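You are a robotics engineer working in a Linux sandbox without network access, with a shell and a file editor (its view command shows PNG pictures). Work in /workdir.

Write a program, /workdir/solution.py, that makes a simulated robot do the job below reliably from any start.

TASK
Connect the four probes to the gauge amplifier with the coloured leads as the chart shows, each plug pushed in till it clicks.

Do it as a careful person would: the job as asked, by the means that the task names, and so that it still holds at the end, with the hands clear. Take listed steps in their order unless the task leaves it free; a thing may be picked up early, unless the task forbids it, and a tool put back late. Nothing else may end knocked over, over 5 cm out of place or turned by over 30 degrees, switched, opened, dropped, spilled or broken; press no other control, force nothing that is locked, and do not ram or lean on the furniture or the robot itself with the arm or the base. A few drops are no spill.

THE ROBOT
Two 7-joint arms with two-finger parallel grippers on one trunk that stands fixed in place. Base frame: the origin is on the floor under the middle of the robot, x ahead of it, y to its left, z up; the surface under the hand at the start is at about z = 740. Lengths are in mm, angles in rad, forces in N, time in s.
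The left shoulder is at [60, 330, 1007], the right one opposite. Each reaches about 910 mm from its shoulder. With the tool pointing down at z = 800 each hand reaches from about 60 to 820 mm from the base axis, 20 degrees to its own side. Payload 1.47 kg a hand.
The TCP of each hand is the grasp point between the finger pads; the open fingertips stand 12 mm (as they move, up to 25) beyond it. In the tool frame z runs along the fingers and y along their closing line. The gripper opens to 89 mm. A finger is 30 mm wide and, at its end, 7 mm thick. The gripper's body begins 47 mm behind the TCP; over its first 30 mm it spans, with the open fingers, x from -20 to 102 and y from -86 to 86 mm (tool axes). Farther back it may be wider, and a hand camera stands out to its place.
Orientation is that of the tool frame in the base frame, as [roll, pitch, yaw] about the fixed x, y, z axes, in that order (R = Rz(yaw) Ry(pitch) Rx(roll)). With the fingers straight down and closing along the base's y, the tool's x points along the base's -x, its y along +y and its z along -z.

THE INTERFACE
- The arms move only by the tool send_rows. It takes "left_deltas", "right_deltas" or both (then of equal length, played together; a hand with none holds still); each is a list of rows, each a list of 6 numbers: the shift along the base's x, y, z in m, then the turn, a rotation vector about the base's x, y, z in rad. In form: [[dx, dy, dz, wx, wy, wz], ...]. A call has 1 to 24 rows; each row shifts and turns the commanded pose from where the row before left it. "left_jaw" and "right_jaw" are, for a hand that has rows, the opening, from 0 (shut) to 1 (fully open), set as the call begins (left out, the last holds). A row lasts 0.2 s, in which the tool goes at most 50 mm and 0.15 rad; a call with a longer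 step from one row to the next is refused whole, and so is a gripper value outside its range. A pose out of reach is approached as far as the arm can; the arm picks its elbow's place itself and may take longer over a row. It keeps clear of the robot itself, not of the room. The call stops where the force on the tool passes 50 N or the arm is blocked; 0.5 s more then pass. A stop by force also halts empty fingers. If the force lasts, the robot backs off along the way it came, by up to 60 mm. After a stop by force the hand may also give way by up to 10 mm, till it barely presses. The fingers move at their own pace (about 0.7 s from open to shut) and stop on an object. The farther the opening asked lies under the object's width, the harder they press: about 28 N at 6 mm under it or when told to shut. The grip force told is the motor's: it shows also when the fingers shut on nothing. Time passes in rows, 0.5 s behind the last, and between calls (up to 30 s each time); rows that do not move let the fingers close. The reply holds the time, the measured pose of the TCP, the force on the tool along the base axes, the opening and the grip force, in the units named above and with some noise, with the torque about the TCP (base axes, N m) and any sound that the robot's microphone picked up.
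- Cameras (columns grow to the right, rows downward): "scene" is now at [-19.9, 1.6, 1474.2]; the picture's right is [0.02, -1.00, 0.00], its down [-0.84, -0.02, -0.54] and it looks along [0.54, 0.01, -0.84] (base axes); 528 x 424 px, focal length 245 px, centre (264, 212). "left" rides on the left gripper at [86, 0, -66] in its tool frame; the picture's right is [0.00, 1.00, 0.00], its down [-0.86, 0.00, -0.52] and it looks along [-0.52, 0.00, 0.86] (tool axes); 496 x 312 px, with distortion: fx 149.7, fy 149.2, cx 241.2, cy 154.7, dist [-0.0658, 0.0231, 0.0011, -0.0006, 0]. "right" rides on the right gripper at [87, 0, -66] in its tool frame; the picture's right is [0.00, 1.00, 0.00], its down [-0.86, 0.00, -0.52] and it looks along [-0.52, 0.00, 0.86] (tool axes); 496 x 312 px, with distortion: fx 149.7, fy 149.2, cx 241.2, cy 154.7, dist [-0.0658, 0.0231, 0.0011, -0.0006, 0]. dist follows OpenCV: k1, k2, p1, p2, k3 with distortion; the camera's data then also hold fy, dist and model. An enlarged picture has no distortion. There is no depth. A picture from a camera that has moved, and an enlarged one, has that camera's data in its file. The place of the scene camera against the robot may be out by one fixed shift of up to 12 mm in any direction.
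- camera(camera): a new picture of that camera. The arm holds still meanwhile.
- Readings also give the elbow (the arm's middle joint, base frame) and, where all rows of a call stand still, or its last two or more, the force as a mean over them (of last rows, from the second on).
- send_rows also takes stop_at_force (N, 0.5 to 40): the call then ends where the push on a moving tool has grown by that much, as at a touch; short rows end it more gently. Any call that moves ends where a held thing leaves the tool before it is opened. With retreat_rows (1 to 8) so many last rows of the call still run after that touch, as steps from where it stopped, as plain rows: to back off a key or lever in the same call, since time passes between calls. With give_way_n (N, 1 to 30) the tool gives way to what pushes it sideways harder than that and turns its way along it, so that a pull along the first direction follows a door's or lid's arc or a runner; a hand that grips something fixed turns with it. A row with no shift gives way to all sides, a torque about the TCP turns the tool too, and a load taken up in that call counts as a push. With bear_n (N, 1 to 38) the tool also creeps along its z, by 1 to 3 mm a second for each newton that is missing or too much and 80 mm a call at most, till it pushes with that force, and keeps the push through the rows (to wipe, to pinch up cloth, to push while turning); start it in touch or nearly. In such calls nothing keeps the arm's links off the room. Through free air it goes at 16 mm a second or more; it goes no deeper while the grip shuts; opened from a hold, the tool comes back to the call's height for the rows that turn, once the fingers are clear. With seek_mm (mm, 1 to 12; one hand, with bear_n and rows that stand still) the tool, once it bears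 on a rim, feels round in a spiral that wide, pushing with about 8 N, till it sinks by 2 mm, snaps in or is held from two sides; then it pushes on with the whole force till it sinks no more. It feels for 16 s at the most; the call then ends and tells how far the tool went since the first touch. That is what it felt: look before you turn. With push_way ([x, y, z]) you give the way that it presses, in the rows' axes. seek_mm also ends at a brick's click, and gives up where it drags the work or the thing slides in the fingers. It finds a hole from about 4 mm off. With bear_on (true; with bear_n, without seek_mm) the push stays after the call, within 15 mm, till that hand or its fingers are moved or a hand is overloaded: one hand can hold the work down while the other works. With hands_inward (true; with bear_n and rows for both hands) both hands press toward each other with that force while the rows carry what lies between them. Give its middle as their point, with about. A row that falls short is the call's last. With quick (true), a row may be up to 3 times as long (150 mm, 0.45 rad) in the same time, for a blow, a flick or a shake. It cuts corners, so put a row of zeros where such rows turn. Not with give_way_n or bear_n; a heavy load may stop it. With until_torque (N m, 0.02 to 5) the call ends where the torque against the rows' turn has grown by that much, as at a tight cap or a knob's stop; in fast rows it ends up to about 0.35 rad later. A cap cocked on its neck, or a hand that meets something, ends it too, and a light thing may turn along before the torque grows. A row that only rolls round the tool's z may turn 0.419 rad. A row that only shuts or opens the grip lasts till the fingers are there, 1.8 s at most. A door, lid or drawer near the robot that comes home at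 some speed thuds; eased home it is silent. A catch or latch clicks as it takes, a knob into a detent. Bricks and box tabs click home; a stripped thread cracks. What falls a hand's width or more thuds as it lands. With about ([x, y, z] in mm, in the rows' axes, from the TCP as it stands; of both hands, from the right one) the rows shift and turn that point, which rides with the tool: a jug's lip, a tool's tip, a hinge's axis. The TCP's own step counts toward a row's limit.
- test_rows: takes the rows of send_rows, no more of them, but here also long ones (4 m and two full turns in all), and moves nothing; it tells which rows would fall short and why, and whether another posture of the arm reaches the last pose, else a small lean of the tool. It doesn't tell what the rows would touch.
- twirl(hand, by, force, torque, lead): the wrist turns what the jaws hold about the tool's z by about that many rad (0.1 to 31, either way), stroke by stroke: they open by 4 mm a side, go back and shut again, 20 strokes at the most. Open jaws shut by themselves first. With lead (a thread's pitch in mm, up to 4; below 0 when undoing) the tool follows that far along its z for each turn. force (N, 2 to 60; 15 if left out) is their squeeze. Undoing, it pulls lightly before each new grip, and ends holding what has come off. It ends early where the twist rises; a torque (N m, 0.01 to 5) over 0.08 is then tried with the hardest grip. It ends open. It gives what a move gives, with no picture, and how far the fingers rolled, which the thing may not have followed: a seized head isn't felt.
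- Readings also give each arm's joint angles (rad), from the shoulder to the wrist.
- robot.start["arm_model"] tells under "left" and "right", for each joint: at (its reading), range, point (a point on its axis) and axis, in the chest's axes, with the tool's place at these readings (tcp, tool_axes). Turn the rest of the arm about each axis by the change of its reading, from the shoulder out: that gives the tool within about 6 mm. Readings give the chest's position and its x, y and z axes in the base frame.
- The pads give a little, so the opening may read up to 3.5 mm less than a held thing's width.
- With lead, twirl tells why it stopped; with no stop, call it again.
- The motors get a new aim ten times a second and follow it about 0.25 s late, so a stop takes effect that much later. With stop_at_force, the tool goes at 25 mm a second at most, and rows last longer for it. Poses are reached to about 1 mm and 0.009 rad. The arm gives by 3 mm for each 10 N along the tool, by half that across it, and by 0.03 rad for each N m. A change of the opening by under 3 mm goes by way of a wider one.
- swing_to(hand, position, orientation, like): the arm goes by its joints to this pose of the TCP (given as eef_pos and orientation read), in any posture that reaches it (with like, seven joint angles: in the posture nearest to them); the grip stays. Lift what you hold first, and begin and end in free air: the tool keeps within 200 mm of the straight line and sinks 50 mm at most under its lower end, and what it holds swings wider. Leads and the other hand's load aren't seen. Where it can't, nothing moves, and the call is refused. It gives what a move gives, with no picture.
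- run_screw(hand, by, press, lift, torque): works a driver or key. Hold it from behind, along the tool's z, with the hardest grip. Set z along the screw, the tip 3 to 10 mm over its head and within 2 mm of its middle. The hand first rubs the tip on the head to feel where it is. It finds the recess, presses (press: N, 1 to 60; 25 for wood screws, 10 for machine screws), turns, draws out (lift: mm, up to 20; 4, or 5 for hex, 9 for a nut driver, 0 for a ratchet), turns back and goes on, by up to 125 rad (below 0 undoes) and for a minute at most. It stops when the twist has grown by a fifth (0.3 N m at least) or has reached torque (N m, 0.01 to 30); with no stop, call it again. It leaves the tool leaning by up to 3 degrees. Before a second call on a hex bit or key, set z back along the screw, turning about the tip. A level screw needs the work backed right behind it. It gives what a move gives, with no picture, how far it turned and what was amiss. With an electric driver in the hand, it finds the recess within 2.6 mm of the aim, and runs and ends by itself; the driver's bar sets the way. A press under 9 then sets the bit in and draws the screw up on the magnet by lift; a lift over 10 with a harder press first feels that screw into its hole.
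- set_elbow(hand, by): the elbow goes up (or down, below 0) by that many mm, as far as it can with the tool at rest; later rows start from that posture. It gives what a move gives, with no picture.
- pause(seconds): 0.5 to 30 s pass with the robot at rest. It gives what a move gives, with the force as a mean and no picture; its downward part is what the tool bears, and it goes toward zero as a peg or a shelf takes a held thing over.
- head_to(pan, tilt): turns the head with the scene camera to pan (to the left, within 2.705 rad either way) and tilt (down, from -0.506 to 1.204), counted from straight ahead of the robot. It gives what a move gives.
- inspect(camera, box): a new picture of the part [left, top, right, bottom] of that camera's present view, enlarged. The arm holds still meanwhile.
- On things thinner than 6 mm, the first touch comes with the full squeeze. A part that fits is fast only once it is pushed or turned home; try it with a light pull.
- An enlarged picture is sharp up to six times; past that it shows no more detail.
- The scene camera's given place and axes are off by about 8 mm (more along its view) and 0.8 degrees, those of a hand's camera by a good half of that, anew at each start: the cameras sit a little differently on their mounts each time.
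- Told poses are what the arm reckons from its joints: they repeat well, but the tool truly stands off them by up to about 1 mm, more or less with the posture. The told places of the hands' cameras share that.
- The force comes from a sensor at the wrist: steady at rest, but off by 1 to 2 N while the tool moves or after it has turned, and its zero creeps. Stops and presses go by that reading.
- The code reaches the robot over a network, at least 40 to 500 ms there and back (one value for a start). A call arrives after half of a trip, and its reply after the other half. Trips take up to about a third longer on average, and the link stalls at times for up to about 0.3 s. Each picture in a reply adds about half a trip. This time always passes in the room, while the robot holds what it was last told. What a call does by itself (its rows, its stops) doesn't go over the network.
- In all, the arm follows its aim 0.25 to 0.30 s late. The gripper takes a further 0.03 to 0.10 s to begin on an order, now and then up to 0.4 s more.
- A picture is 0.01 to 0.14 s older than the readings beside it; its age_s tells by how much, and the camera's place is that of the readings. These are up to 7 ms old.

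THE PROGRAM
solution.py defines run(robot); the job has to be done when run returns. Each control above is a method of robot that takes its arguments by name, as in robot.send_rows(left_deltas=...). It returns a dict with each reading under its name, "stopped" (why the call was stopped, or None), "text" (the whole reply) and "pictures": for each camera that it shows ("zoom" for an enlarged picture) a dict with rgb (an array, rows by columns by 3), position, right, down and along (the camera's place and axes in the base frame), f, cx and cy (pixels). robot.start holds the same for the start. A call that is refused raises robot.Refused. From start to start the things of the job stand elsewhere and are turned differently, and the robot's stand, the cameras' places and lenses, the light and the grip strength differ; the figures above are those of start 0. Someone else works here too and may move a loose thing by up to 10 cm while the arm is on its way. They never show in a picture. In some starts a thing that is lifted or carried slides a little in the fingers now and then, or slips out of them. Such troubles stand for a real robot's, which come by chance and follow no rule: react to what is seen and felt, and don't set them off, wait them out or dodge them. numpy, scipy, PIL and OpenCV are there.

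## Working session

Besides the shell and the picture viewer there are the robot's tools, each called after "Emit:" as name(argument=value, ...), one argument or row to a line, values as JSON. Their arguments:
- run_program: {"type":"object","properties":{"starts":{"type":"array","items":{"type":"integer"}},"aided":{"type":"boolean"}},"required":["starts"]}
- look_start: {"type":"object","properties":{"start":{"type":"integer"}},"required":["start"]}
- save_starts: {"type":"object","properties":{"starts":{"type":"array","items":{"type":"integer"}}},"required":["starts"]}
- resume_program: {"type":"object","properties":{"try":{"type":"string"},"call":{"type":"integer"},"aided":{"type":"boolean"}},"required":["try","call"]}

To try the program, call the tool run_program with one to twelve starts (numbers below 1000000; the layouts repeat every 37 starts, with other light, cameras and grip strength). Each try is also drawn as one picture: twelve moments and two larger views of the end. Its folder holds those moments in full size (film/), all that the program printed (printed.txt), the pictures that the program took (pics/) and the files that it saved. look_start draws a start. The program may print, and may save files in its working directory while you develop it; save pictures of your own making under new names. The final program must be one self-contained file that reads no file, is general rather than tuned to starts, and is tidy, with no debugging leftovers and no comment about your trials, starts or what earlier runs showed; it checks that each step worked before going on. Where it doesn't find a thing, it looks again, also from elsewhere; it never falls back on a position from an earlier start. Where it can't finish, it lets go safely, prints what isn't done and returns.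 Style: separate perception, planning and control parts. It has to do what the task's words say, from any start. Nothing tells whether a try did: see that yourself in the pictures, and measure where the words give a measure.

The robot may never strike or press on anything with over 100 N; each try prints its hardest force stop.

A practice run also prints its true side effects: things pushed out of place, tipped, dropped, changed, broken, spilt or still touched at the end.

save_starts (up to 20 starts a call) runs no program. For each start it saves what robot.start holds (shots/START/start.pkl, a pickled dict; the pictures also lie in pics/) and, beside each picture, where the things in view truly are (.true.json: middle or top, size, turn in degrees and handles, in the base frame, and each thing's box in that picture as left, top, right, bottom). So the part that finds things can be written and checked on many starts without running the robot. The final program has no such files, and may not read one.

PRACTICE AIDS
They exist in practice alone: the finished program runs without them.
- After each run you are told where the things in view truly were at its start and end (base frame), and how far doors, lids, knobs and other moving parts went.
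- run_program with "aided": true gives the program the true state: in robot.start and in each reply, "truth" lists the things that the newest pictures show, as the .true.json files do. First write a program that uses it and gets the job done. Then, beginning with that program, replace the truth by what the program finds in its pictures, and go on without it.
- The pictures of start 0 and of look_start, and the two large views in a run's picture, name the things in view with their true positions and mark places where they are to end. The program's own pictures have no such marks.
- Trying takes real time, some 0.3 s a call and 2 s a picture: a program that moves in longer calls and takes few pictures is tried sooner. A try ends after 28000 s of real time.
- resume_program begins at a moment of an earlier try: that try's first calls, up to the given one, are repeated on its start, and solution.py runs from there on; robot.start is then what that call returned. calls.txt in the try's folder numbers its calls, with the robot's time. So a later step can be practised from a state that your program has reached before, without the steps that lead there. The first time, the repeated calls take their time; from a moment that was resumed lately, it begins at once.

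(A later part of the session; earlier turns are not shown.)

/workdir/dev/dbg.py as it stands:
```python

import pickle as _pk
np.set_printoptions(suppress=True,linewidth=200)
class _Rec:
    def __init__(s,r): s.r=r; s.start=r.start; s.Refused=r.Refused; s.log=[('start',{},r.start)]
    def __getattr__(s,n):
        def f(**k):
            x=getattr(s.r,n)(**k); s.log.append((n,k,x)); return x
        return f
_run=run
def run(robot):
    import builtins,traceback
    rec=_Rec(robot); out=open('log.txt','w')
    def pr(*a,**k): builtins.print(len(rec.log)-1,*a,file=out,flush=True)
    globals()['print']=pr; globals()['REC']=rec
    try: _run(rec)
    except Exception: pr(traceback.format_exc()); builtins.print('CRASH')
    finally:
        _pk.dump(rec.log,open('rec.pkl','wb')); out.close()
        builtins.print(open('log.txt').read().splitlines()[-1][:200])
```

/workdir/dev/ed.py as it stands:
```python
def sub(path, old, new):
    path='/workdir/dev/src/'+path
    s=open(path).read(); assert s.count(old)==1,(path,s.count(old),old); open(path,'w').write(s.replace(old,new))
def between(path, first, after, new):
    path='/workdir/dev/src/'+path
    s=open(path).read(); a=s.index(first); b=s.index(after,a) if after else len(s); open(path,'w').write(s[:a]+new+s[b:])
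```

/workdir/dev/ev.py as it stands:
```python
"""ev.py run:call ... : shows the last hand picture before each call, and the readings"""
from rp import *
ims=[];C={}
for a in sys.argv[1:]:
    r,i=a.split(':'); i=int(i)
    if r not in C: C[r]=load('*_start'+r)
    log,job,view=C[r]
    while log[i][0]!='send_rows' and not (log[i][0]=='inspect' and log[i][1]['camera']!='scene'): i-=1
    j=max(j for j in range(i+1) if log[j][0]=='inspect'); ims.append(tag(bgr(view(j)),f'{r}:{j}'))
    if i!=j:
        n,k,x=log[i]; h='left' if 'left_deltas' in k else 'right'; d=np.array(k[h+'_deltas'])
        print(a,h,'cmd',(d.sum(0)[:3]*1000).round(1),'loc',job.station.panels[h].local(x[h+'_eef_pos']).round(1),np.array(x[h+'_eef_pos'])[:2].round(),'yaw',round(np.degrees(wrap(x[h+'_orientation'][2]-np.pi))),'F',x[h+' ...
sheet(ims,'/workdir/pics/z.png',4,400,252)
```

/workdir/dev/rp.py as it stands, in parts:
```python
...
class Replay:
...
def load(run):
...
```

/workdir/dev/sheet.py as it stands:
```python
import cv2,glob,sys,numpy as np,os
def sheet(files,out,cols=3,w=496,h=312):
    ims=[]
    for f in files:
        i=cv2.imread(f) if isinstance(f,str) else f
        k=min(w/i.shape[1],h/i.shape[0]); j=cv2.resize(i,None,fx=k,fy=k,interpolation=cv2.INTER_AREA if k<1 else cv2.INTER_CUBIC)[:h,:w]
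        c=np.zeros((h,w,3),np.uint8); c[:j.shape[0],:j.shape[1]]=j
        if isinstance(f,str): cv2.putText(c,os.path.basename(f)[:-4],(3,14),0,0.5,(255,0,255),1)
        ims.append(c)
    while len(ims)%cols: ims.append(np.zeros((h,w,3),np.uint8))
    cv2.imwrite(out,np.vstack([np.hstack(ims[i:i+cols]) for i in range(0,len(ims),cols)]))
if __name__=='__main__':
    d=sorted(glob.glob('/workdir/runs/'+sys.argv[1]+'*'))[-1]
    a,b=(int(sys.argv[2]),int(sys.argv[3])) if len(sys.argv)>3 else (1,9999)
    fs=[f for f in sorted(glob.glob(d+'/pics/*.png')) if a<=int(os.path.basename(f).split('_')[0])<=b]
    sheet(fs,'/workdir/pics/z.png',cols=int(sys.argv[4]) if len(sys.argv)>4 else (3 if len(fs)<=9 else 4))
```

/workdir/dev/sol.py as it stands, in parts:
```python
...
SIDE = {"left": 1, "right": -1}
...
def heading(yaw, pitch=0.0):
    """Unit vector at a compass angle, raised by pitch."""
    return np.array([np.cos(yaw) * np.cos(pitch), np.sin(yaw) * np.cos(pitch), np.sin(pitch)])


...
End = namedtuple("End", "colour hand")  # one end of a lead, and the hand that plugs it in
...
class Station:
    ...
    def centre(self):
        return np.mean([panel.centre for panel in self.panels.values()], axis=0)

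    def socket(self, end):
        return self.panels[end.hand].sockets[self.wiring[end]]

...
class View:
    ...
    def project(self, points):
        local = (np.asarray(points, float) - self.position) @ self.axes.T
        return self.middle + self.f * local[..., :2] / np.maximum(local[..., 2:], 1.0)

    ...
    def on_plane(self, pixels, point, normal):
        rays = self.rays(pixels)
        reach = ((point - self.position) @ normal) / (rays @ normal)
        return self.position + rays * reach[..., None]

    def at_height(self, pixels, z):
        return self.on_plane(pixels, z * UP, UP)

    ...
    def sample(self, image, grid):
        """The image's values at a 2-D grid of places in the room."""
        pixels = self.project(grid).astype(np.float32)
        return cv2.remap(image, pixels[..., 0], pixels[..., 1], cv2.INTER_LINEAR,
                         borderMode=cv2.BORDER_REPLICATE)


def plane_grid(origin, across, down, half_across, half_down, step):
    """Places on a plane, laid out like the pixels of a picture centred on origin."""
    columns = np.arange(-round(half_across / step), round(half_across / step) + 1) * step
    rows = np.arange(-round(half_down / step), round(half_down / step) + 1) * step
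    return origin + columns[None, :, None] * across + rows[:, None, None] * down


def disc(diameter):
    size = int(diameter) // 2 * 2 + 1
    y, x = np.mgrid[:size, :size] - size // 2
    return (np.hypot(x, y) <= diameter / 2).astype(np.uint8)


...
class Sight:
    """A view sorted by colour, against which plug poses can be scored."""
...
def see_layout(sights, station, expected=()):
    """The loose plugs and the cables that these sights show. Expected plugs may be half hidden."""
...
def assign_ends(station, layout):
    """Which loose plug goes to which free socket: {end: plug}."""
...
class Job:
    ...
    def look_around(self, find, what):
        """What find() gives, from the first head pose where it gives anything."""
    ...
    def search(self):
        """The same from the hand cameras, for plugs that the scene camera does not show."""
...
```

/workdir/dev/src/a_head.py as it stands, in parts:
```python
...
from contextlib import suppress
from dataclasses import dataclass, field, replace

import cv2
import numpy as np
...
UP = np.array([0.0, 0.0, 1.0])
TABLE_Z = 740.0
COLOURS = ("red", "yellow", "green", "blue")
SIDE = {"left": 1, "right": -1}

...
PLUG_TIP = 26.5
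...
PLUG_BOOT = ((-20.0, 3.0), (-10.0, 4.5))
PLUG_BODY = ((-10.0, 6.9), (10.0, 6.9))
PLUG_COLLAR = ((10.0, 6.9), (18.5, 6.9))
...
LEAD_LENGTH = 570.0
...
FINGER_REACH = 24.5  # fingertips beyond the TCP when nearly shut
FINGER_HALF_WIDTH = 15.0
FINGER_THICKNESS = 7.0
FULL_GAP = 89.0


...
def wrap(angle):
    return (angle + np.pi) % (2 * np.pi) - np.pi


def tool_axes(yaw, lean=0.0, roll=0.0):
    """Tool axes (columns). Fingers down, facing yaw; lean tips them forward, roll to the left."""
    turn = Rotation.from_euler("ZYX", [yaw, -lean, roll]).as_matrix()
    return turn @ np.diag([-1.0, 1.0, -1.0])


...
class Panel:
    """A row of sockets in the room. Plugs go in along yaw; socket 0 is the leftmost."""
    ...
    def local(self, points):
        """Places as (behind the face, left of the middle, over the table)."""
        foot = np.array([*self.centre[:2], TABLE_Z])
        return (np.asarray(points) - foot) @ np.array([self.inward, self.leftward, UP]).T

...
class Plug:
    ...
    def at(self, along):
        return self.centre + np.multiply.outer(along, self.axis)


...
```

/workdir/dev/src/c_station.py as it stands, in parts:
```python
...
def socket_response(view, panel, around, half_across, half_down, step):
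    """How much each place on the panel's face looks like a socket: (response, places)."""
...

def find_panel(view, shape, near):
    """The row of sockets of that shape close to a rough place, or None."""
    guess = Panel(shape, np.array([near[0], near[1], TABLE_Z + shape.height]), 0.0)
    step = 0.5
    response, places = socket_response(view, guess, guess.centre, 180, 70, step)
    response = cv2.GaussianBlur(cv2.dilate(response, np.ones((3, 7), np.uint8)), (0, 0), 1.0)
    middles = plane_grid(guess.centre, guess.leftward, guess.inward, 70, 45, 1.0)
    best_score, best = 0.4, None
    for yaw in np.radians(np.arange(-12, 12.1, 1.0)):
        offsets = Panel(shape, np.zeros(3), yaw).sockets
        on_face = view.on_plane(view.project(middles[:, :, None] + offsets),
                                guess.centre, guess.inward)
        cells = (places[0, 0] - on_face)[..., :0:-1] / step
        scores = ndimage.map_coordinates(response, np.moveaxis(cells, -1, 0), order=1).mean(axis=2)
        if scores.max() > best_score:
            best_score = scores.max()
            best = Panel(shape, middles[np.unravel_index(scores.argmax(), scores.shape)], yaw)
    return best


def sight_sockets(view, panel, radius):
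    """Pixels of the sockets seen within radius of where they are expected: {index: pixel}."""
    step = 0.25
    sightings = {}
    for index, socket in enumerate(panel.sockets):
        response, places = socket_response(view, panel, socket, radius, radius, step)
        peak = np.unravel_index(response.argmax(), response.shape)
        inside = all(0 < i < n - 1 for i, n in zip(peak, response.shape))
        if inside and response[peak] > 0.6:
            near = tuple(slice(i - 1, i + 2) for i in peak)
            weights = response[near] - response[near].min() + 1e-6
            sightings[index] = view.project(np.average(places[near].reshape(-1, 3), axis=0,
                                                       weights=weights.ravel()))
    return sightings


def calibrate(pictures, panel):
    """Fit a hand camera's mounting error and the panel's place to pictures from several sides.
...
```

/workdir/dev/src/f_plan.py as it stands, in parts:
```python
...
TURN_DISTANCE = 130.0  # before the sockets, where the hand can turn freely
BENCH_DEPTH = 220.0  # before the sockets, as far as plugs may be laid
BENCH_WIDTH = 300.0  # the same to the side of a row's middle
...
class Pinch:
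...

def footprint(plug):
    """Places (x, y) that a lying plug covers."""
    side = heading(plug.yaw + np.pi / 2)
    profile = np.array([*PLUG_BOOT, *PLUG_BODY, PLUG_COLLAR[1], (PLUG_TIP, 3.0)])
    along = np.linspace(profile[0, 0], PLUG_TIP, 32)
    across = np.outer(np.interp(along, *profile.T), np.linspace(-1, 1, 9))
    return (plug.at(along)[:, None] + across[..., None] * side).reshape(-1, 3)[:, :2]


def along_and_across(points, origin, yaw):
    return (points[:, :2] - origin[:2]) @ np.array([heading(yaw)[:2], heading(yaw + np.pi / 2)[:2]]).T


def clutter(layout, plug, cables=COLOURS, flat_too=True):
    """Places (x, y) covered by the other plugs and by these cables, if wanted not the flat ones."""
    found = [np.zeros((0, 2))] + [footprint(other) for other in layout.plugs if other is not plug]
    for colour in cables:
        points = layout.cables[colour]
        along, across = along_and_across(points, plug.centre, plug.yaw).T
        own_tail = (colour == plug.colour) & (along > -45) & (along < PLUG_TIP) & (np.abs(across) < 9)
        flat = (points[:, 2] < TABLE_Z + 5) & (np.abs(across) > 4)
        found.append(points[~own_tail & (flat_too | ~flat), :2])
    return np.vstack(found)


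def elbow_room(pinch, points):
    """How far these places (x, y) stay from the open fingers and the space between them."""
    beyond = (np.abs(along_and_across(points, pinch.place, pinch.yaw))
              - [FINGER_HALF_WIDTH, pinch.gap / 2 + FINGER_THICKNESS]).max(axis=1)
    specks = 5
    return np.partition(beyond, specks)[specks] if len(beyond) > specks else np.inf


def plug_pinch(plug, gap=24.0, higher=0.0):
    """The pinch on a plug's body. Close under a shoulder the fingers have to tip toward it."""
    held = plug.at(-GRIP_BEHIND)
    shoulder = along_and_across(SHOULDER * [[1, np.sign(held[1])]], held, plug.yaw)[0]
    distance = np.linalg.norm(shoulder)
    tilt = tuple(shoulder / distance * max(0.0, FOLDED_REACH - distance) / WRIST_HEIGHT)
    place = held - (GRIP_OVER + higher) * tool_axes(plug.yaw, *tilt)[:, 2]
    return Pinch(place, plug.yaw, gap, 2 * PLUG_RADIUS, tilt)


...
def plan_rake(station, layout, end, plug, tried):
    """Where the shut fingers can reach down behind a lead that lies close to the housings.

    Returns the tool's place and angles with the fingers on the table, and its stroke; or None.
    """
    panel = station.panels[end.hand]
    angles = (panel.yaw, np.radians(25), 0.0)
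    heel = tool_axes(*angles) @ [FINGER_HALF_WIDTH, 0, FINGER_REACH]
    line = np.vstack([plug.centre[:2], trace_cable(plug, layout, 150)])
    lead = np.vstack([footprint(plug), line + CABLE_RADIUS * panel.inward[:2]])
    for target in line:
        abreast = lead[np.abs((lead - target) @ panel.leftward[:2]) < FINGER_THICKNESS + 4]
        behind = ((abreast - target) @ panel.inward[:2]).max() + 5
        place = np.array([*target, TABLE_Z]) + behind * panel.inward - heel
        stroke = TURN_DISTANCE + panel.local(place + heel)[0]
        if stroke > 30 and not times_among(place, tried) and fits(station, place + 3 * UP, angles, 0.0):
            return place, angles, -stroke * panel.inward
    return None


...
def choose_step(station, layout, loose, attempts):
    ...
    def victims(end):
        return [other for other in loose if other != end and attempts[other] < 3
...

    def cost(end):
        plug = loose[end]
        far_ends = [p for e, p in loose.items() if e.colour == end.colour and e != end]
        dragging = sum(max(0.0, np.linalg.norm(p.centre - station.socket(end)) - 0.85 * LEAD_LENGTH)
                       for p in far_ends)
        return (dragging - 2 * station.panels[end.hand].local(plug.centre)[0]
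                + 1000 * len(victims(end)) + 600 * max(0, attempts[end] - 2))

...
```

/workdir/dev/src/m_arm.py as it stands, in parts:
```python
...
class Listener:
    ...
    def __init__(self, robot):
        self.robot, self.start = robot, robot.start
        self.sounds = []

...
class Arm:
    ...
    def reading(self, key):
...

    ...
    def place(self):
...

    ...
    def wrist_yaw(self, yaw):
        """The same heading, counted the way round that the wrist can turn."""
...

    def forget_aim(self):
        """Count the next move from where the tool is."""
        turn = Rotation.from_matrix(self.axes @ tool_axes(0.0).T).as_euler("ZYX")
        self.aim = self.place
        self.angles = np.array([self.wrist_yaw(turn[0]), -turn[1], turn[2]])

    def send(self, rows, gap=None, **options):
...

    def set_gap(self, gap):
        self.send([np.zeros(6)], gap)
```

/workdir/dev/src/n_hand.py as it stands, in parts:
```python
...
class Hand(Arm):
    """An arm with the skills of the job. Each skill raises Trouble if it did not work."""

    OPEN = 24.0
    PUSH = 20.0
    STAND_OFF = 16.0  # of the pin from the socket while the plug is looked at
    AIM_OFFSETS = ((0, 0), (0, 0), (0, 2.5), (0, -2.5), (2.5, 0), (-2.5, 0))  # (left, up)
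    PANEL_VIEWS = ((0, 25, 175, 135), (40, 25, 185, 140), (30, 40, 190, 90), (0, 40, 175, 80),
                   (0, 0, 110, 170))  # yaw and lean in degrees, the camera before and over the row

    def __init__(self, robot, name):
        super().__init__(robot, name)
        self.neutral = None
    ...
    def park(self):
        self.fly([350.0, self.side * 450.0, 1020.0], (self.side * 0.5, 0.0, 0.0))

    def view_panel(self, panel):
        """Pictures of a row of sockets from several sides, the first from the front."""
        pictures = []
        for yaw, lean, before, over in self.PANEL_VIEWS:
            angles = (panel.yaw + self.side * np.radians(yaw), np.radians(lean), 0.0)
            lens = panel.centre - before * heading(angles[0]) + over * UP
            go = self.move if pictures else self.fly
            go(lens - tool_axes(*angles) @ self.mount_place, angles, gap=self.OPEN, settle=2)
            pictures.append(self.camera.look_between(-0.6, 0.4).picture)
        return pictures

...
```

View /workdir/pics/z.png

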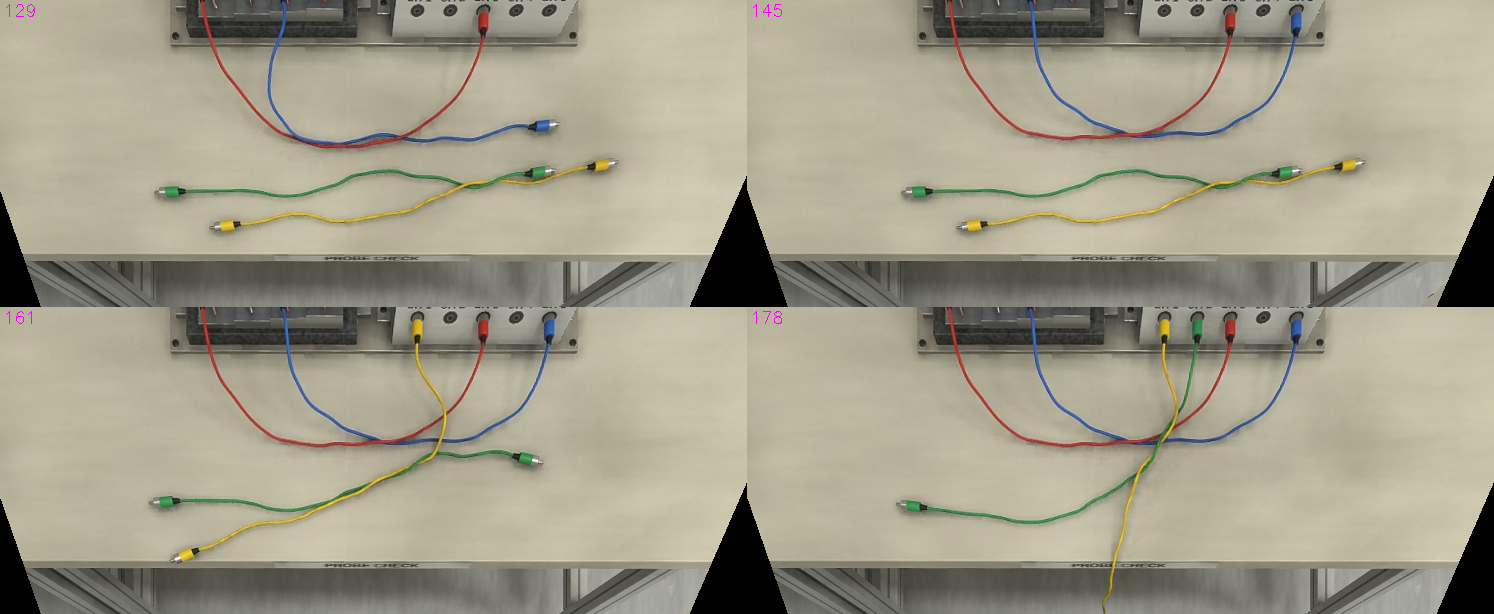

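```bash
cd /workdir/dev; cat > jl.py <<'EOF'
"""joint extremes per run"""
from rp import *
for d in sorted(glob.glob('/workdir/runs/'+sys.argv[1]+'_*')):
    log=pickle.load(open(d+'/rec.pkl','rb')); out=[d.split('start')[1]]
    for h in SIDE:
        J=np.array([x[h+'_joint angles'] for n,k,x in log[3:] if n=='send_rows'])
        out+=[h[0],abs(J[:,[0,2]]).max(0).round(1),J[:,3].max().round(2),J[:,6].min().round(2)]
    out+=[[i for i,(n,k,x) in enumerate(log) if 'out of reach' in x['text']]]
    F=max(np.linalg.norm(x[h+'_wrist_force']) for n,k,x in log if n=='send_rows' for h in SIDE)
    print(*out,'F',round(F),Counter(l for n,k,x in log for l in x['text'].splitlines() if l.startswith('heard')).most_common())
EOF
python3 jl.py '01[57]'; grep -h 'DBG cal left' ../runs/01[57]*/log.txt | sed 's/.*\] \[//' | awk '{printf "%d,%d ", $1+0.5,$2+0.5}'; ls ../shots | wc -l; ls ../shots/5/pics
```

```text
38 l [0.5 0.6] 2.9 -3.06 r [2.8 2.1] 2.76 -3.07 [] F 16 [('heard: snap', 8)]
40 l [0.7 0.6] 2.79 -2.96 r [2.7 3.1] 2.92 -3.06 [] F 14 [('heard: snap', 8)]
41 l [1.6 1.3] 2.92 -3.04 r [2.8 3.1] 2.91 -3.07 [] F 14 [('heard: snap', 8)]
45 l [0.7 0.6] 3.03 -3.0 r [1.9 1.8] 3.15 -3.09 [] F 18 [('heard: snap', 8)]
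47 l [0.8 0.7] 2.82 -3.06 r [2.7 3.1] 2.85 -3.07 [] F 17 [('heard: snap', 8)]
48 l [0.8 0.6] 3.14 -2.9 r [2.5 1.7] 3.15 -3.06 [] F 16 [('heard: snap', 8)]
53 l [2.3 1.5] 3.13 -3.02 r [2.2 2. ] 3.12 -3.03 [] F 14 [('heard: snap', 8)]
54 l [0.6 1.5] 2.86 -3.02 r [2.1 1.9] 2.89 -3.07 [] F 14 [('heard: snap', 8)]
61 l [1.6 1.3] 3.11 -2.95 r [2.5 1.9] 3.16 -2.59 [117, 126, 135] F 17 [('heard: snap', 8)]
66 l [1.1 0.9] 3.0 -2.84 r [1.9 1.9] 3.14 -3.03 [] F 15 [('heard: snap', 8)]
72 l [0.7 0.7] 2.98 -3.02 r [2.  2.1] 3.09 -3.06 [] F 13 [('heard: snap', 8)]
73 l [1.2 1.9] 3.06 -3.01 r [2.3 2. ] 3.16 -2.98 [] F 26 [('heard: snap', 8)]
76 l [1.2 0.8] 2.99 -2.92 r [1.7 1.4] 3.1 -3.05 [] F 16 [('heard: snap', 8)]
79 l [1.9 1. ] 2.55 2.36 r [0.2 0.5] 2.4 -2.75 [9] F 1 []
80 l [0.8 0.6] 3.04 -2.88 r [2.1 1.7] 3.03 -3.06 [] F 17 [('heard: snap', 8)]
81 l [2.7 3.1] 2.92 -3.06 r [0.8 1.2] 2.8 -3.06 [] F 18 [('heard: snap', 8)]
83 l [0.5 0.7] 2.61 -2.84 r [1.  0.9] 2.33 -2.26 [] F 1 []
87 l [0.9 0.6] 3.02 -2.98 r [2.3 2.6] 2.85 -3.07 [] F 19 [('heard: snap', 8)]
88 l [0.7 0.7] 2.72 -3.06 r [2.7 2.2] 2.62 -2.51 [] F 20 [('heard: snap', 8)]
89 l [2.2 1.5] 3.16 -2.88 r [1.3 0.9] 2.86 -3.05 [] F 18 [('heard: snap', 8)]
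92 l [1.  0.7] 2.81 -3.05 r [2.9 3.1] 2.73 -3.08 [] F 20 [('heard: snap', 8)]
93 l [0.7 0.6] 3.06 -3.01 r [2.4 1.9] 2.91 -3.07 [] F 19 [('heard: snap', 8)]
94 l [1.1 0.8] 2.8 -3.03 r [2.6 2.7] 2.75 -3.08 [] F 16 [('heard: snap', 7)]
95 l [0.7 0.7] 2.69 -3.02 r [1.9 1.6] 2.55 -3.06 [] F 17 [('heard: snap', 8)]
604,139 555,142 505,140 505,89 605,91 505,141 505,90 505,41 506,141 504,90 505,89 505,90 504,142 504,142 554,191 534,94 534,94 534,94 553,141 605,89 504,141 604,141 555,141 605,90 604,139 37
000_left.json
000_left.png
000_left.true.json
000_right.json
000_right.png
000_right.true.json
000_scene.json
000_scene.png
000_scene.true.json
```

```bash
cd /workdir/dev; cat > drift.py <<'EOF'
"""how loose plugs moved in each step"""
from rp import *
import os
def steps(d):
    if os.path.exists(d+'/steps.pkl'): return pickle.load(open(d+'/steps.pkl','rb'))
    L=[l.split() for l in open(d+'/log.txt')]
    if len(L)<10: return []
    log,job,view=load(d.split('/')[-1]); st=job.station; S=[]
    for w in L:
        if len(w)>4 and w[2]=='---':
            end=End(w[3],w[4]); i=int(w[0])
            if log[i][1].get('camera')!='scene': continue
            loose=assign_ends(st,see_layout([Sight(view(i-1)),Sight(view(i))],st))
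            f=lambda c:np.array([st.centre[0]-c[0],c[1]-st.centre[1]])
            S.append(dict(i=i,end=tuple(end),loose={tuple(e):(f(p.centre),p.yaw) for e,p in loose.items()},socket=f(st.socket(end)),did='fail'))
        if len(w)>4 and w[2]=='push' and w[-1]=='True': st.seated.add(end); S[-1]['did']='in'
        if len(w)>2 and w[2] in('shift','rake'): S[-1]['did']=w[2]
    pickle.dump(S,open(d+'/steps.pkl','wb')); return S
if __name__=='__main__':
    R=[];O=[]
    for d in sorted(glob.glob('/workdir/runs/'+sys.argv[1]+'_*')):
        S=steps(d)
        for a,b in zip(S,S[1:]):
            for e,(p,yaw) in a['loose'].items():
                if e==a['end']: continue
                q=b['loose'].get(e,(np.array([999,0]),0))[0]
                if e[0]==a['end'][0] and a['did']=='in':
                    me=a['loose'][a['end']][0]
                    R.append([np.linalg.norm(p-me)-np.linalg.norm(p-a['socket']),me[0],p[0],q[0]-p[0],e[1]=='left'])
                if q[0]>270 and q[0]-p[0]>8 or q[0]-p[0]>50: O.append(f"{d[-2:]}:{a['i']} {a['end'][0][0]}{a['end'][1][0]} {a['did']} -> {e[0][0]}{e[1][0]}{'*' if len([x for x in a['loose'] if x[0]==e[0]])==1 else ''} {p[0]:.0f}>{q[0]:.0f}")
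    R=np.array(R); print('; '.join(O))
    for lo,hi in ((-200,0),(0,40),(40,80),(80,120),(120,160),(160,400)):
        m=(R[:,0]>lo)&(R[:,0]<=hi); print('surplus',lo,hi,[f'{r[2]:.0f}{r[3]:+.0f}' for r in sorted(R[m].tolist(),key=lambda r:r[2])])
EOF
time python3 drift.py '01[57]' | tr -d "',"; python3 - <<'EOF'
from rp import *
import json
o=[]
for d in sorted(glob.glob('/workdir/runs/01[57]_*/st.pkl')):
    log,job,view=load(d.split('/')[-2]); i=[int(l.split()[0]) for l in open(d[:-6]+'log.txt') if '---' in l][0]
    c=job.station.centre; g=plane_grid(np.array([c[0]-330,c[1]-150,740.]),heading(-np.pi/2),heading(np.pi),100,60,1.)
    v=view(i); pr=np.median(v.sample(v.grey,g),axis=1); o.append(int(270+np.argmin(np.diff(pr))))
print(o)
EOF
```

```text
41:44 gr rake -> br 86>150; 48:62 rl in -> gl 141>195; 54:93 rr shift -> br* 85>999; 66:159 br shift -> rr* 99>999; 89:75 yr in -> yl 246>308; 89:172 gl in -> yl* 312>328; 92:44 gr rake -> br 65>142; 92:127 rl in -> gl 65>999; 94:145 yr in -> yl 280>313; 94:161 gr in -> yl* 313>999
surplus -200 0 [50+5 53+26 53+24 79+12 136+3 282-8]
surplus 0 40 [53+21 85+6 102+14 133+10 140+7 160+2]
surplus 40 80 [50-1 115+1 151+7 166+2 174+5 184+8 193-1 197+2 234-0 234+7]
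surplus 80 120 [67-9 100+0 106-22 109-1 118+4 124-6 129-35 132-15 145+2 186+4 198+6 200-1 241-6 260-1 262-8 267-5]
surplus 120 160 [108+8 123-11 125-1 127+3 132-5 155+0 159-3 222-2 246-13 249-9 261+7]
surplus 160 400 [65-4 71+3 71-3 90+12 91-14 95-11 97+3 104-5 107-24 111+21 115-6 118+4 121-16 128+13 131+0 134+11 136-5 138+4 154-6 158+4 164+10 164+1 168+6 187-9 188-36 196-4 203-10 207+2 211-18 216-3 226-2 228+3 234+9 235-14 246+62 252-5 260-1 270-3 280+33]
[319, 319, 320, 319, 319, 318, 319, 341, 320, 320, 340, 316, 342, 342, 321, 320, 317, 318, 319, 320, 320, 317]
real	1m56.657s
user	1m55.623s
sys	0m1.411s
```

```bash
cd /workdir && cat > dev/ol.py <<'EOF'
"""outliers in logs"""
import glob,re,sys,numpy as np
for d in sorted(glob.glob(f'/workdir/runs/{sys.argv[1]}*/log.txt')):
    s=re.search(r'start(\d+)',d)[1]
    for l in open(d):
        a=re.findall(r'\[([^\]]*)\]',l); w=l.split(); bad=False
        if 'DBG close' in l: bad=np.linalg.norm(np.array(a[1].split(),float))>3.5 or float(w[-1])<0.55 or abs(int(w[-2]))>9
        if 'DBG held' in l: o=np.array(a[0].split(),float); bad=abs(o[0])>3.8 or abs(o[2])>1.8 or abs(float(w[-3]))>4.5 or float(w[-2])<0.7
        if 'DBG seated' in l: bad=abs(float(w[-3]))>2.8 and float(w[-1])>0.3
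        if 'DBG cal' in l: bad=float(w[-1])>0.3 or int(w[-2]) not in(20,25)
        if 'lifted' in l: bad=True
        if bad: print(s,l.strip().replace('DBG ','').replace('np.float64','').replace('array',''))
EOF
python3 dev/ol.py 017; sed -n 8,75p runs/017_start92/log.txt | grep -v seated; cd dev; python3 ev.py 92:59 92:70 92:81 92:92
```

```text
80 119 held [-1.8  1.2  0.8] -5.5 1.0 13.9
83 16 cal left [0. 0. 0. 0. 0. 0.] [534.  94. 846.] 0 inf
83 26 cal left [0. 0. 0. 0. 0. 0.] [534.  94. 846.] 0 inf
83 36 cal left [0. 0. 0. 0. 0. 0.] [534.  94. 846.] 0 inf
87 85 held [ 0.2 -1.3 -2.2] 0.3 0.77 14.0
87 150 held [-0.8  0.6 -0.2] -5.3 1.01 14.0
89 214 held [-1.8  0.6 -0.5] -9.8 0.72 14.0
89 219 held [-1.5  0.4 -1.7] -14.1 0.65 14.0
92 193 held [-2.7 -1.1 -1.9] -0.5 0.82 14.0
95 132 held [ 2.6 -0.5 -2.2] -2.9 0.81 14.1
95 164 held [ 1.6 -0.2 -2.5] 0.3 0.81 14.1
46 DBG close [ 570.5 -293.9  747. ] [ 0.7 -0.3  0. ] 0 273 -5 0.76
46 DBG rake [ 578. -245.  769.] [-100.   -0.   -0.]
55 DBG --- green left None 8 8 108
57 DBG close [537.4 229.9 747. ] [0.6 1.6 0. ] 0 60 -1 0.75
59 The green lead, left end: something is under the fingers.
66 DBG --- green left None 8 8 126
68 DBG close [537.3 229.7 747. ] [0.4 1.3 0. ] 0 61 0 0.75
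70 The green lead, left end: something is under the fingers.
77 DBG --- blue left None 8 9 145
79 DBG close [514.1 246.  747. ] [-0.6 -0.2  0. ] 0 73 3 0.75
81 The blue lead, left end: something is under the fingers.
88 DBG --- blue left None 8 8 164
90 DBG close [514.6 247.5 747. ] [-0.2  1.4  0. ] 0 71 1 0.76
92 The blue lead, left end: something is under the fingers.
99 DBG --- blue left None 8 9 183
101 DBG close [514.6 248.  747. ] [-0.1  1.9  0. ] 0 72 2 0.76
101 DBG shift [-1. -4. 22.] 14.0 [-11.  33.   0.]
104 DBG take [0.3 0.6 0.2] 14.0 [-0.2  0.1  0. ]
111 DBG --- yellow right None 8 8 208
113 DBG close [ 453.2 -340.9  747. ] [ 1.2 -0.7  0. ] 0 275 -2 0.81
116 DBG take [ 0.7 -0.7  0.4] 14.0 [-0.3 -0.1  0.4]
118 DBG held [-3.4 -0.9 -0.2] -2.6 0.85 14.0
120 DBG push [-20.4  93.4  71.8] [-17.9  -6.    6.3] False True
127 DBG --- red left None 7 7 242
129 DBG close [432.7 355.8 747. ] [-0.5  0.5  0. ] 0 96 3 0.77
132 DBG take [ 1.  -0.5  0.1] 14.0 [-0.2  0.2  0.1]
134 DBG held [ 2.  -0.  -0.5] -0.4 0.82 14.0
136 DBG push [-22.8  78.1 125.3] [-11.3   1.    2.6] False True
143 DBG --- red right None 5 5 273
145 DBG close [ 457.9 -211.8  747. ] [ 0.2 -1.8  0. ] 0 265 -3 0.77
145 DBG shift [ 0.  4. 22.] 14.0 [-35.   0.   0.]
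148 DBG take [0.1 0.1 0.5] 14.0 [-0.2  0.   0.2]
155 DBG --- green right None 5 5 296
157 DBG close [ 478.8 -300.6  747. ] [ 1.2 -1.8  0. ] 0 264 -6 0.73
92:59 left cmd [ -0.6  -0.5 -24.7] loc [-68.8  85.2  30.4] [536. 226.] yaw 60 F [0.6, 0.1, 1.5] T [0.04, 0.04, -0.01] j4 2.168 stopped in row 10 10
92:70 left cmd [  0.2   0.3 -24.9] loc [-67.8  84.9  30.2] [537. 226.] yaw 61 F [0.3, 0.2, 1.4] T [0.02, 0.03, -0.01] j4 2.171 stopped in row 10 10
92:81 left cmd [ -0.3   0.1 -25.1] loc [-91.6 101.5  29.3] [513. 242.] yaw 73 F [-0.5, 0.1, 0.9] T [0.01, -0.04, 0.0] j4 2.269 stopped in row 11 11
92:92 left cmd [ -0.4   0.5 -24.9] loc [-90.6 102.5  30. ] [514. 243.] yaw 71 F [-0.3, 0.3, 0.6] T [-0.05, -0.03, 0.0] j4 2.271 stopped in row 10 10
```

View /workdir/pics/z.png

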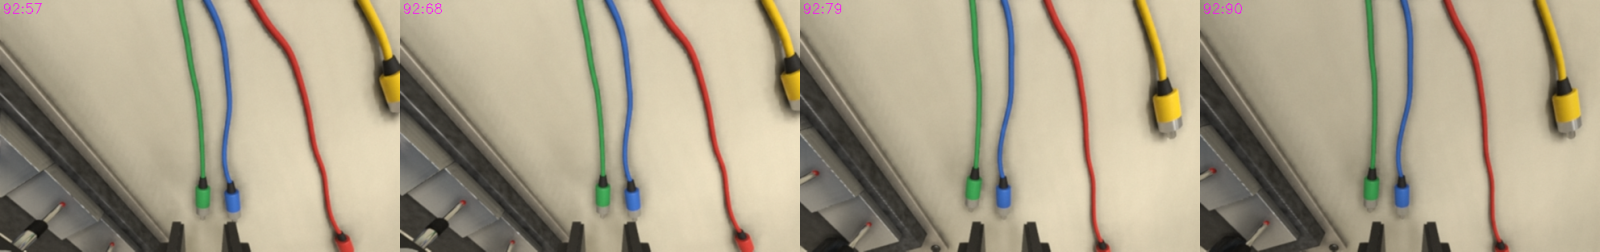

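```bash
cd /workdir/dev && python3 - <<'EOF'
from ed import *
between('c_station.py','def find_panel(','def sight_sockets(','''def find_panel(view, shape, near):
    """The row of sockets of that shape close to a rough place, or None."""
    guess = Panel(shape, np.array([near[0], near[1], TABLE_Z + shape.height]), 0.0)
    step = 0.5
    response, places = socket_response(view, guess, guess.centre, 180, 70, step)
    peaks = (response > 0.4) & (response == ndimage.maximum_filter(response, size=31))
    strongest = places[peaks][np.argsort(-response[peaks])[:40]]
    response = cv2.dilate(response, disc(5))
    best_score, best = 0.5, None
    for first, last in permutations(view.at_height(view.project(strongest), guess.centre[2]), 2):
        x, y, _ = (first - last) / ((shape.count - 1) * shape.pitch)
        if abs(x) < 0.25 and 0.8 < y < 1.25:
            row = view.project(np.linspace(first, last, shape.count))
            cells = (places[0, 0] - view.on_plane(row, guess.centre, guess.inward))[:, :0:-1] / step
            score = ndimage.map_coordinates(response, cells.T, order=1).mean()
            if score > best_score:
                best_score, best = score, Panel(shape, (first + last) / 2, -np.arctan2(x, y))
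    return best


''')
sub('a_head.py','from dataclasses import dataclass, field, replace\n','from dataclasses import dataclass, field, replace\nfrom itertools import permutations\n')
sub('a_head.py','FINGER_THICKNESS = 7.0\n','FINGER_THICKNESS = 7.0\nFINGER_BACK = (8.0, 13.5, 8.0)  # its thicker part: half width, thickness, height over the tip\n')

between('f_plan.py','def footprint(','def plug_pinch(','''def footprint(plug):
    """Points on the upper side of a lying plug."""
    profile = np.array([*PLUG_BOOT, *PLUG_BODY, PLUG_COLLAR[1], (PLUG_TIP, 3.0)])
    along = np.linspace(profile[0, 0], PLUG_TIP, 32)
    arch = np.array([heading(plug.yaw + np.pi / 2, pitch) for pitch in np.linspace(0, np.pi, 11)])
    return (plug.at(along)[:, None] + np.multiply.outer(np.interp(along, *profile.T), arch)).reshape(-1, 3)


def along_and_across(points, origin, yaw):
    return (points[:, :2] - origin[:2]) @ np.array([heading(yaw)[:2], heading(yaw + np.pi / 2)[:2]]).T


def clutter(layout, plug, cables=COLOURS, flat_too=True):
    """Points on the other plugs and on these cables, if wanted not where they lie flat."""
    found = [np.zeros((0, 3))] + [footprint(other) for other in layout.plugs if other is not plug]
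    for colour in cables:
        points = layout.cables[colour]
        along, across = along_and_across(points, plug.centre, plug.yaw).T
        own_tail = (colour == plug.colour) & (along > -45) & (along < PLUG_TIP) & (np.abs(across) < 9)
        flat = (points[:, 2] < TABLE_Z + 5) & (np.abs(across) > 4)
        found.append(points[~own_tail & (flat_too | ~flat)])
    return np.vstack(found)


def elbow_room(pinch, points):
    """How far these points stay from the open fingers and the space between them."""
    half_width, thickness, height = FINGER_BACK
    spots = np.abs(along_and_across(points, pinch.place, pinch.yaw)) - [0, pinch.gap / 2]
    beyond = (spots - [FINGER_HALF_WIDTH, FINGER_THICKNESS]).max(axis=1)
    tall = points[:, 2] > pinch.place[2] - FINGER_REACH + height
    beyond[tall] = np.minimum(beyond[tall], (spots[tall] - [half_width, thickness]).max(axis=1))
    specks = 5
    return np.partition(beyond, specks)[specks] if len(beyond) > specks else np.inf


''')
sub('f_plan.py','lead = np.vstack([footprint(plug), line','lead = np.vstack([footprint(plug)[:, :2], line')
sub('f_plan.py','BENCH_DEPTH = 220.0','LOOP_DEPTH = 190.0  # before the sockets, as far as the cables of connected leads hang\nBENCH_DEPTH = 220.0')
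between('f_plan.py','    def cost(end):','    stuck =','''    def depth(end):
        return -station.panels[end.hand].local(loose[end].centre)[0]

    def cost(end):
        """Near plugs first, before cables hang over them; and none is to slide off the table."""
        partner = next((other for other in loose if other.colour == end.colour and other != end), None)
        if partner:
            slack = LEAD_LENGTH - np.linalg.norm(loose[partner].centre - station.socket(end))
            upset = max(0.0, 85 - slack) + max(0.0, slack - 120) * np.clip(depth(partner) / 50 - 3, 0, 3)
        else:
            upset = -120 - 3 * max(0.0, depth(end) - LOOP_DEPTH)
        return (2 * min(depth(end), LOOP_DEPTH) - 25 * max(0.0, depth(end) - EDGE_DEPTH + 30) + upset
                + 1000 * len(victims(end)) + 600 * max(0, attempts[end] - 2))

''')
sub('a_head.py','TABLE_Z = 740.0\n','TABLE_Z = 740.0\nEDGE_DEPTH = 320.0  # the table\'s edge before the sockets\n')

sub('m_arm.py','''        self.angles = np.array([self.wrist_yaw(turn[0]), -turn[1], turn[2]])
''','''        wound = self.side * (self.reading("joint angles")[-1] + np.pi)
        self.angles = np.array([wound + wrap(turn[0] - wound), -turn[1], turn[2]])
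''')
sub('m_arm.py','''    def set_gap(''','''    def take_posture(self, joints):
        """Keep the tool's pose, but bring the joints back near these angles if they have strayed."""
        if np.abs(self.reading("joint angles") - joints).max() > 1.2:
            with suppress(self.robot.Refused):
                self.reply = self.robot.swing_to(hand=self.name, position=self.place.tolist(), like=list(joints),
                                                 orientation=self.reading("orientation").tolist())
                self.forget_aim()
            print("DBG posture", self.name, self.reading("joint angles"), self.place)

    def set_gap(''')
sub('m_arm.py','self.robot, self.start = robot, robot.start','self.robot, self.start, self.Refused = robot, robot.start, robot.Refused')
sub('n_hand.py','''(self.side * 0.5, 0.0, 0.0))
''','''(self.side * 1.0, 0.0, 0.0))
        self.take_posture(self.PARKED_JOINTS)
''')
sub('n_hand.py','''    OPEN = 24.0
''','''    PARKED_JOINTS = (0.25, -0.65, -0.5, 2.4, -0.3, 1.35, -2.25)
    OPEN = 24.0
''')
sub('n_hand.py','''            go(lens - tool_axes(*angles) @ self.mount_place, angles, gap=self.OPEN, settle=2)
''','''            with suppress(Trouble):  # a picture from short of that pose serves as well
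                go(lens - tool_axes(*angles) @ self.mount_place, angles, gap=self.OPEN, settle=2)
''')
EOF
./build.sh dev/dbg.py; cat > t28.py <<'EOF'
from rp import *
for d in sorted(glob.glob('/workdir/runs/01[57]_*')):
    log=pickle.load(open(d+'/rec.pkl','rb')); out=[d[-2:]]
    R=Replay(log); job=Job(R); R.i=2
    rough=job.look_around(job.spot_panels,'')
    for h,(p,_) in zip(SIDE,rough):
        pics=[x['pictures']['zoom'] for n,k,x in log[:29] if n=='inspect' and k['camera']==h][:5]
        if len(pics)<5: continue
        fix,q,n,s=calibrate(pics,p); out+=[(p.centre-q.centre)[:2].round(),round(np.degrees(p.yaw)),q.centre[:2].round(1),fix[:3].round(),n,round(s,2),'|']
    print(*out)
EOF
python3 t28.py
```

```text
38 [10.  9.] 1 [604.4 139.3] [-7.  2. -1.] 20 0.08 | [12.  7.] 1 [ 606.  -160.2] [-3.  3. -2.] 25 0.1 |
40 [-4. 13.] 0 [554.7 142. ] [ 2. -3. -1.] 20 0.13 | [-4. 16.] 1 [ 556.4 -158.6] [ 1. -1.  5.] 25 0.06 |
41 [-9.  1.] 0 [504.6 140.2] [-2.  2.  4.] 20 0.07 | [-7.  3.] 0 [ 504.2 -160.3] [-3.  4.  3.] 25 0.14 |
45 [-13.  16.] 0 [504.7  89.5] [-4. -2.  9.] 20 0.11 | [-12.  24.] 0 [ 505.4 -210.2] [-3. -1.  7.] 25 0.1 |
47 [-19.  -1.] 0 [605.3  90.7] [ 1.  2. -1.] 20 0.14 | [-21.   6.] 0 [ 607.  -209.6] [ 1. -0. -3.] 25 0.19 |
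48 [-7. -6.] 1 [504.8 140.5] [ 1.  2. -1.] 20 0.06 | [-3. -5.] 1 [ 505.7 -158.8] [-2. -0. -6.] 25 0.13 |
53 [ 6. -7.] 0 [504.5  90.2] [-3.  2. 11.] 20 0.12 | [  8. -10.] 0 [ 504.4 -209.3] [-1. -3. -2.] 25 0.23 |
54 [-15.   7.] 1 [505.1  40.6] [ 0. -3. -5.] 20 0.17 | [-14.   8.] 1 [ 506.6 -260. ] [ 4. -0. -0.] 25 0.1 |
61 [ 18. -11.] 0 [505.6 140.5] [ -1.  -2. -12.] 20 0.21 | [ 20. -14.] 1 [ 506.2 -159.9] [ 3. -3. -6.] 25 0.3 |
66 [10.  8.] 0 [504.1  90.4] [1. 0. 0.] 20 0.11 | [10.  9.] 0 [ 504.9 -210.8] [-2.  1.  0.] 25 0.15 |
72 [-13.  -2.] 0 [505.   89.3] [-3. -2. -1.] 20 0.11 | [-14.  -4.] 0 [ 506.4 -209.7] [ 5.  1. -3.] 25 0.08 |
73 [ -3. -11.] 0 [504.9  89.9] [ -3.  -2. -12.] 20 0.08 | [-1. -4.] 0 [ 506.6 -207.5] [3. 1. 6.] 25 0.13 |
76 [-1.  5.] 0 [504.3 141.4] [ 3.  2. -5.] 20 0.09 | [-2. 14.] 0 [ 503.8 -159.8] [ 1.  3. -3.] 25 0.16 |
79
80 [ -1. -10.] 0 [504.1 141.6] [-3.  2. -3.] 20 0.13 | [  1. -14.] 0 [ 504.  -158.5] [-2. -2.  2.] 25 0.19 |
81 [13. -3.] 0 [553.9 190.8] [-1.  3.  3.] 20 0.1 | [13. -4.] 0 [ 554.6 -110.6] [  0.   1. -14.] 25 0.07 |
83 [-21.   4.] 0 [554.6  89.6] [ 1. -8.  9.] 20 0.11 |
87 [16. -6.] -1 [553.3 141. ] [-3.  3.  1.] 20 0.17 | [ 7. -9.] -1 [ 555.2 -161.4] [ 1. -3.  2.] 25 0.1 |
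88 [ 0. -4.] -1 [605.1  88.9] [1. 7. 4.] 20 0.2 | [-2. -4.] 0 [ 606.6 -208.8] [ 1. -4. -7.] 25 0.09 |
89 [-1. 10.] 1 [504.4 140.9] [-3.  1.  5.] 20 0.15 | [0. 7.] 1 [ 506.4 -158.4] [-1.  7.  0.] 25 0.16 |
92 [-12. -16.] 0 [604.4 140.6] [-1. -4. -6.] 20 0.14 | [-9. -9.] 0 [ 604.7 -159.8] [ 3. -1. -7.] 25 0.08 |
93 [-7. 10.] 0 [554.5 140.8] [4. 0. 1.] 20 0.13 | [-4. 10.] 0 [ 553.7 -159.5] [-1.  1. -3.] 25 0.15 |
94 [-6. 12.] 1 [604.5  89.7] [-1. -4.  5.] 20 0.07 | [-2. 13.] 1 [ 604.9 -210.9] [ 0.  3. 11.] 25 0.09 |
95 [-18.  -2.] 0 [604.3 139.2] [-4.  1. -6.] 20 0.13 | [-20.   2.] 0 [ 606.7 -159. ] [-6. -3. 11.] 25 0.08 |
```

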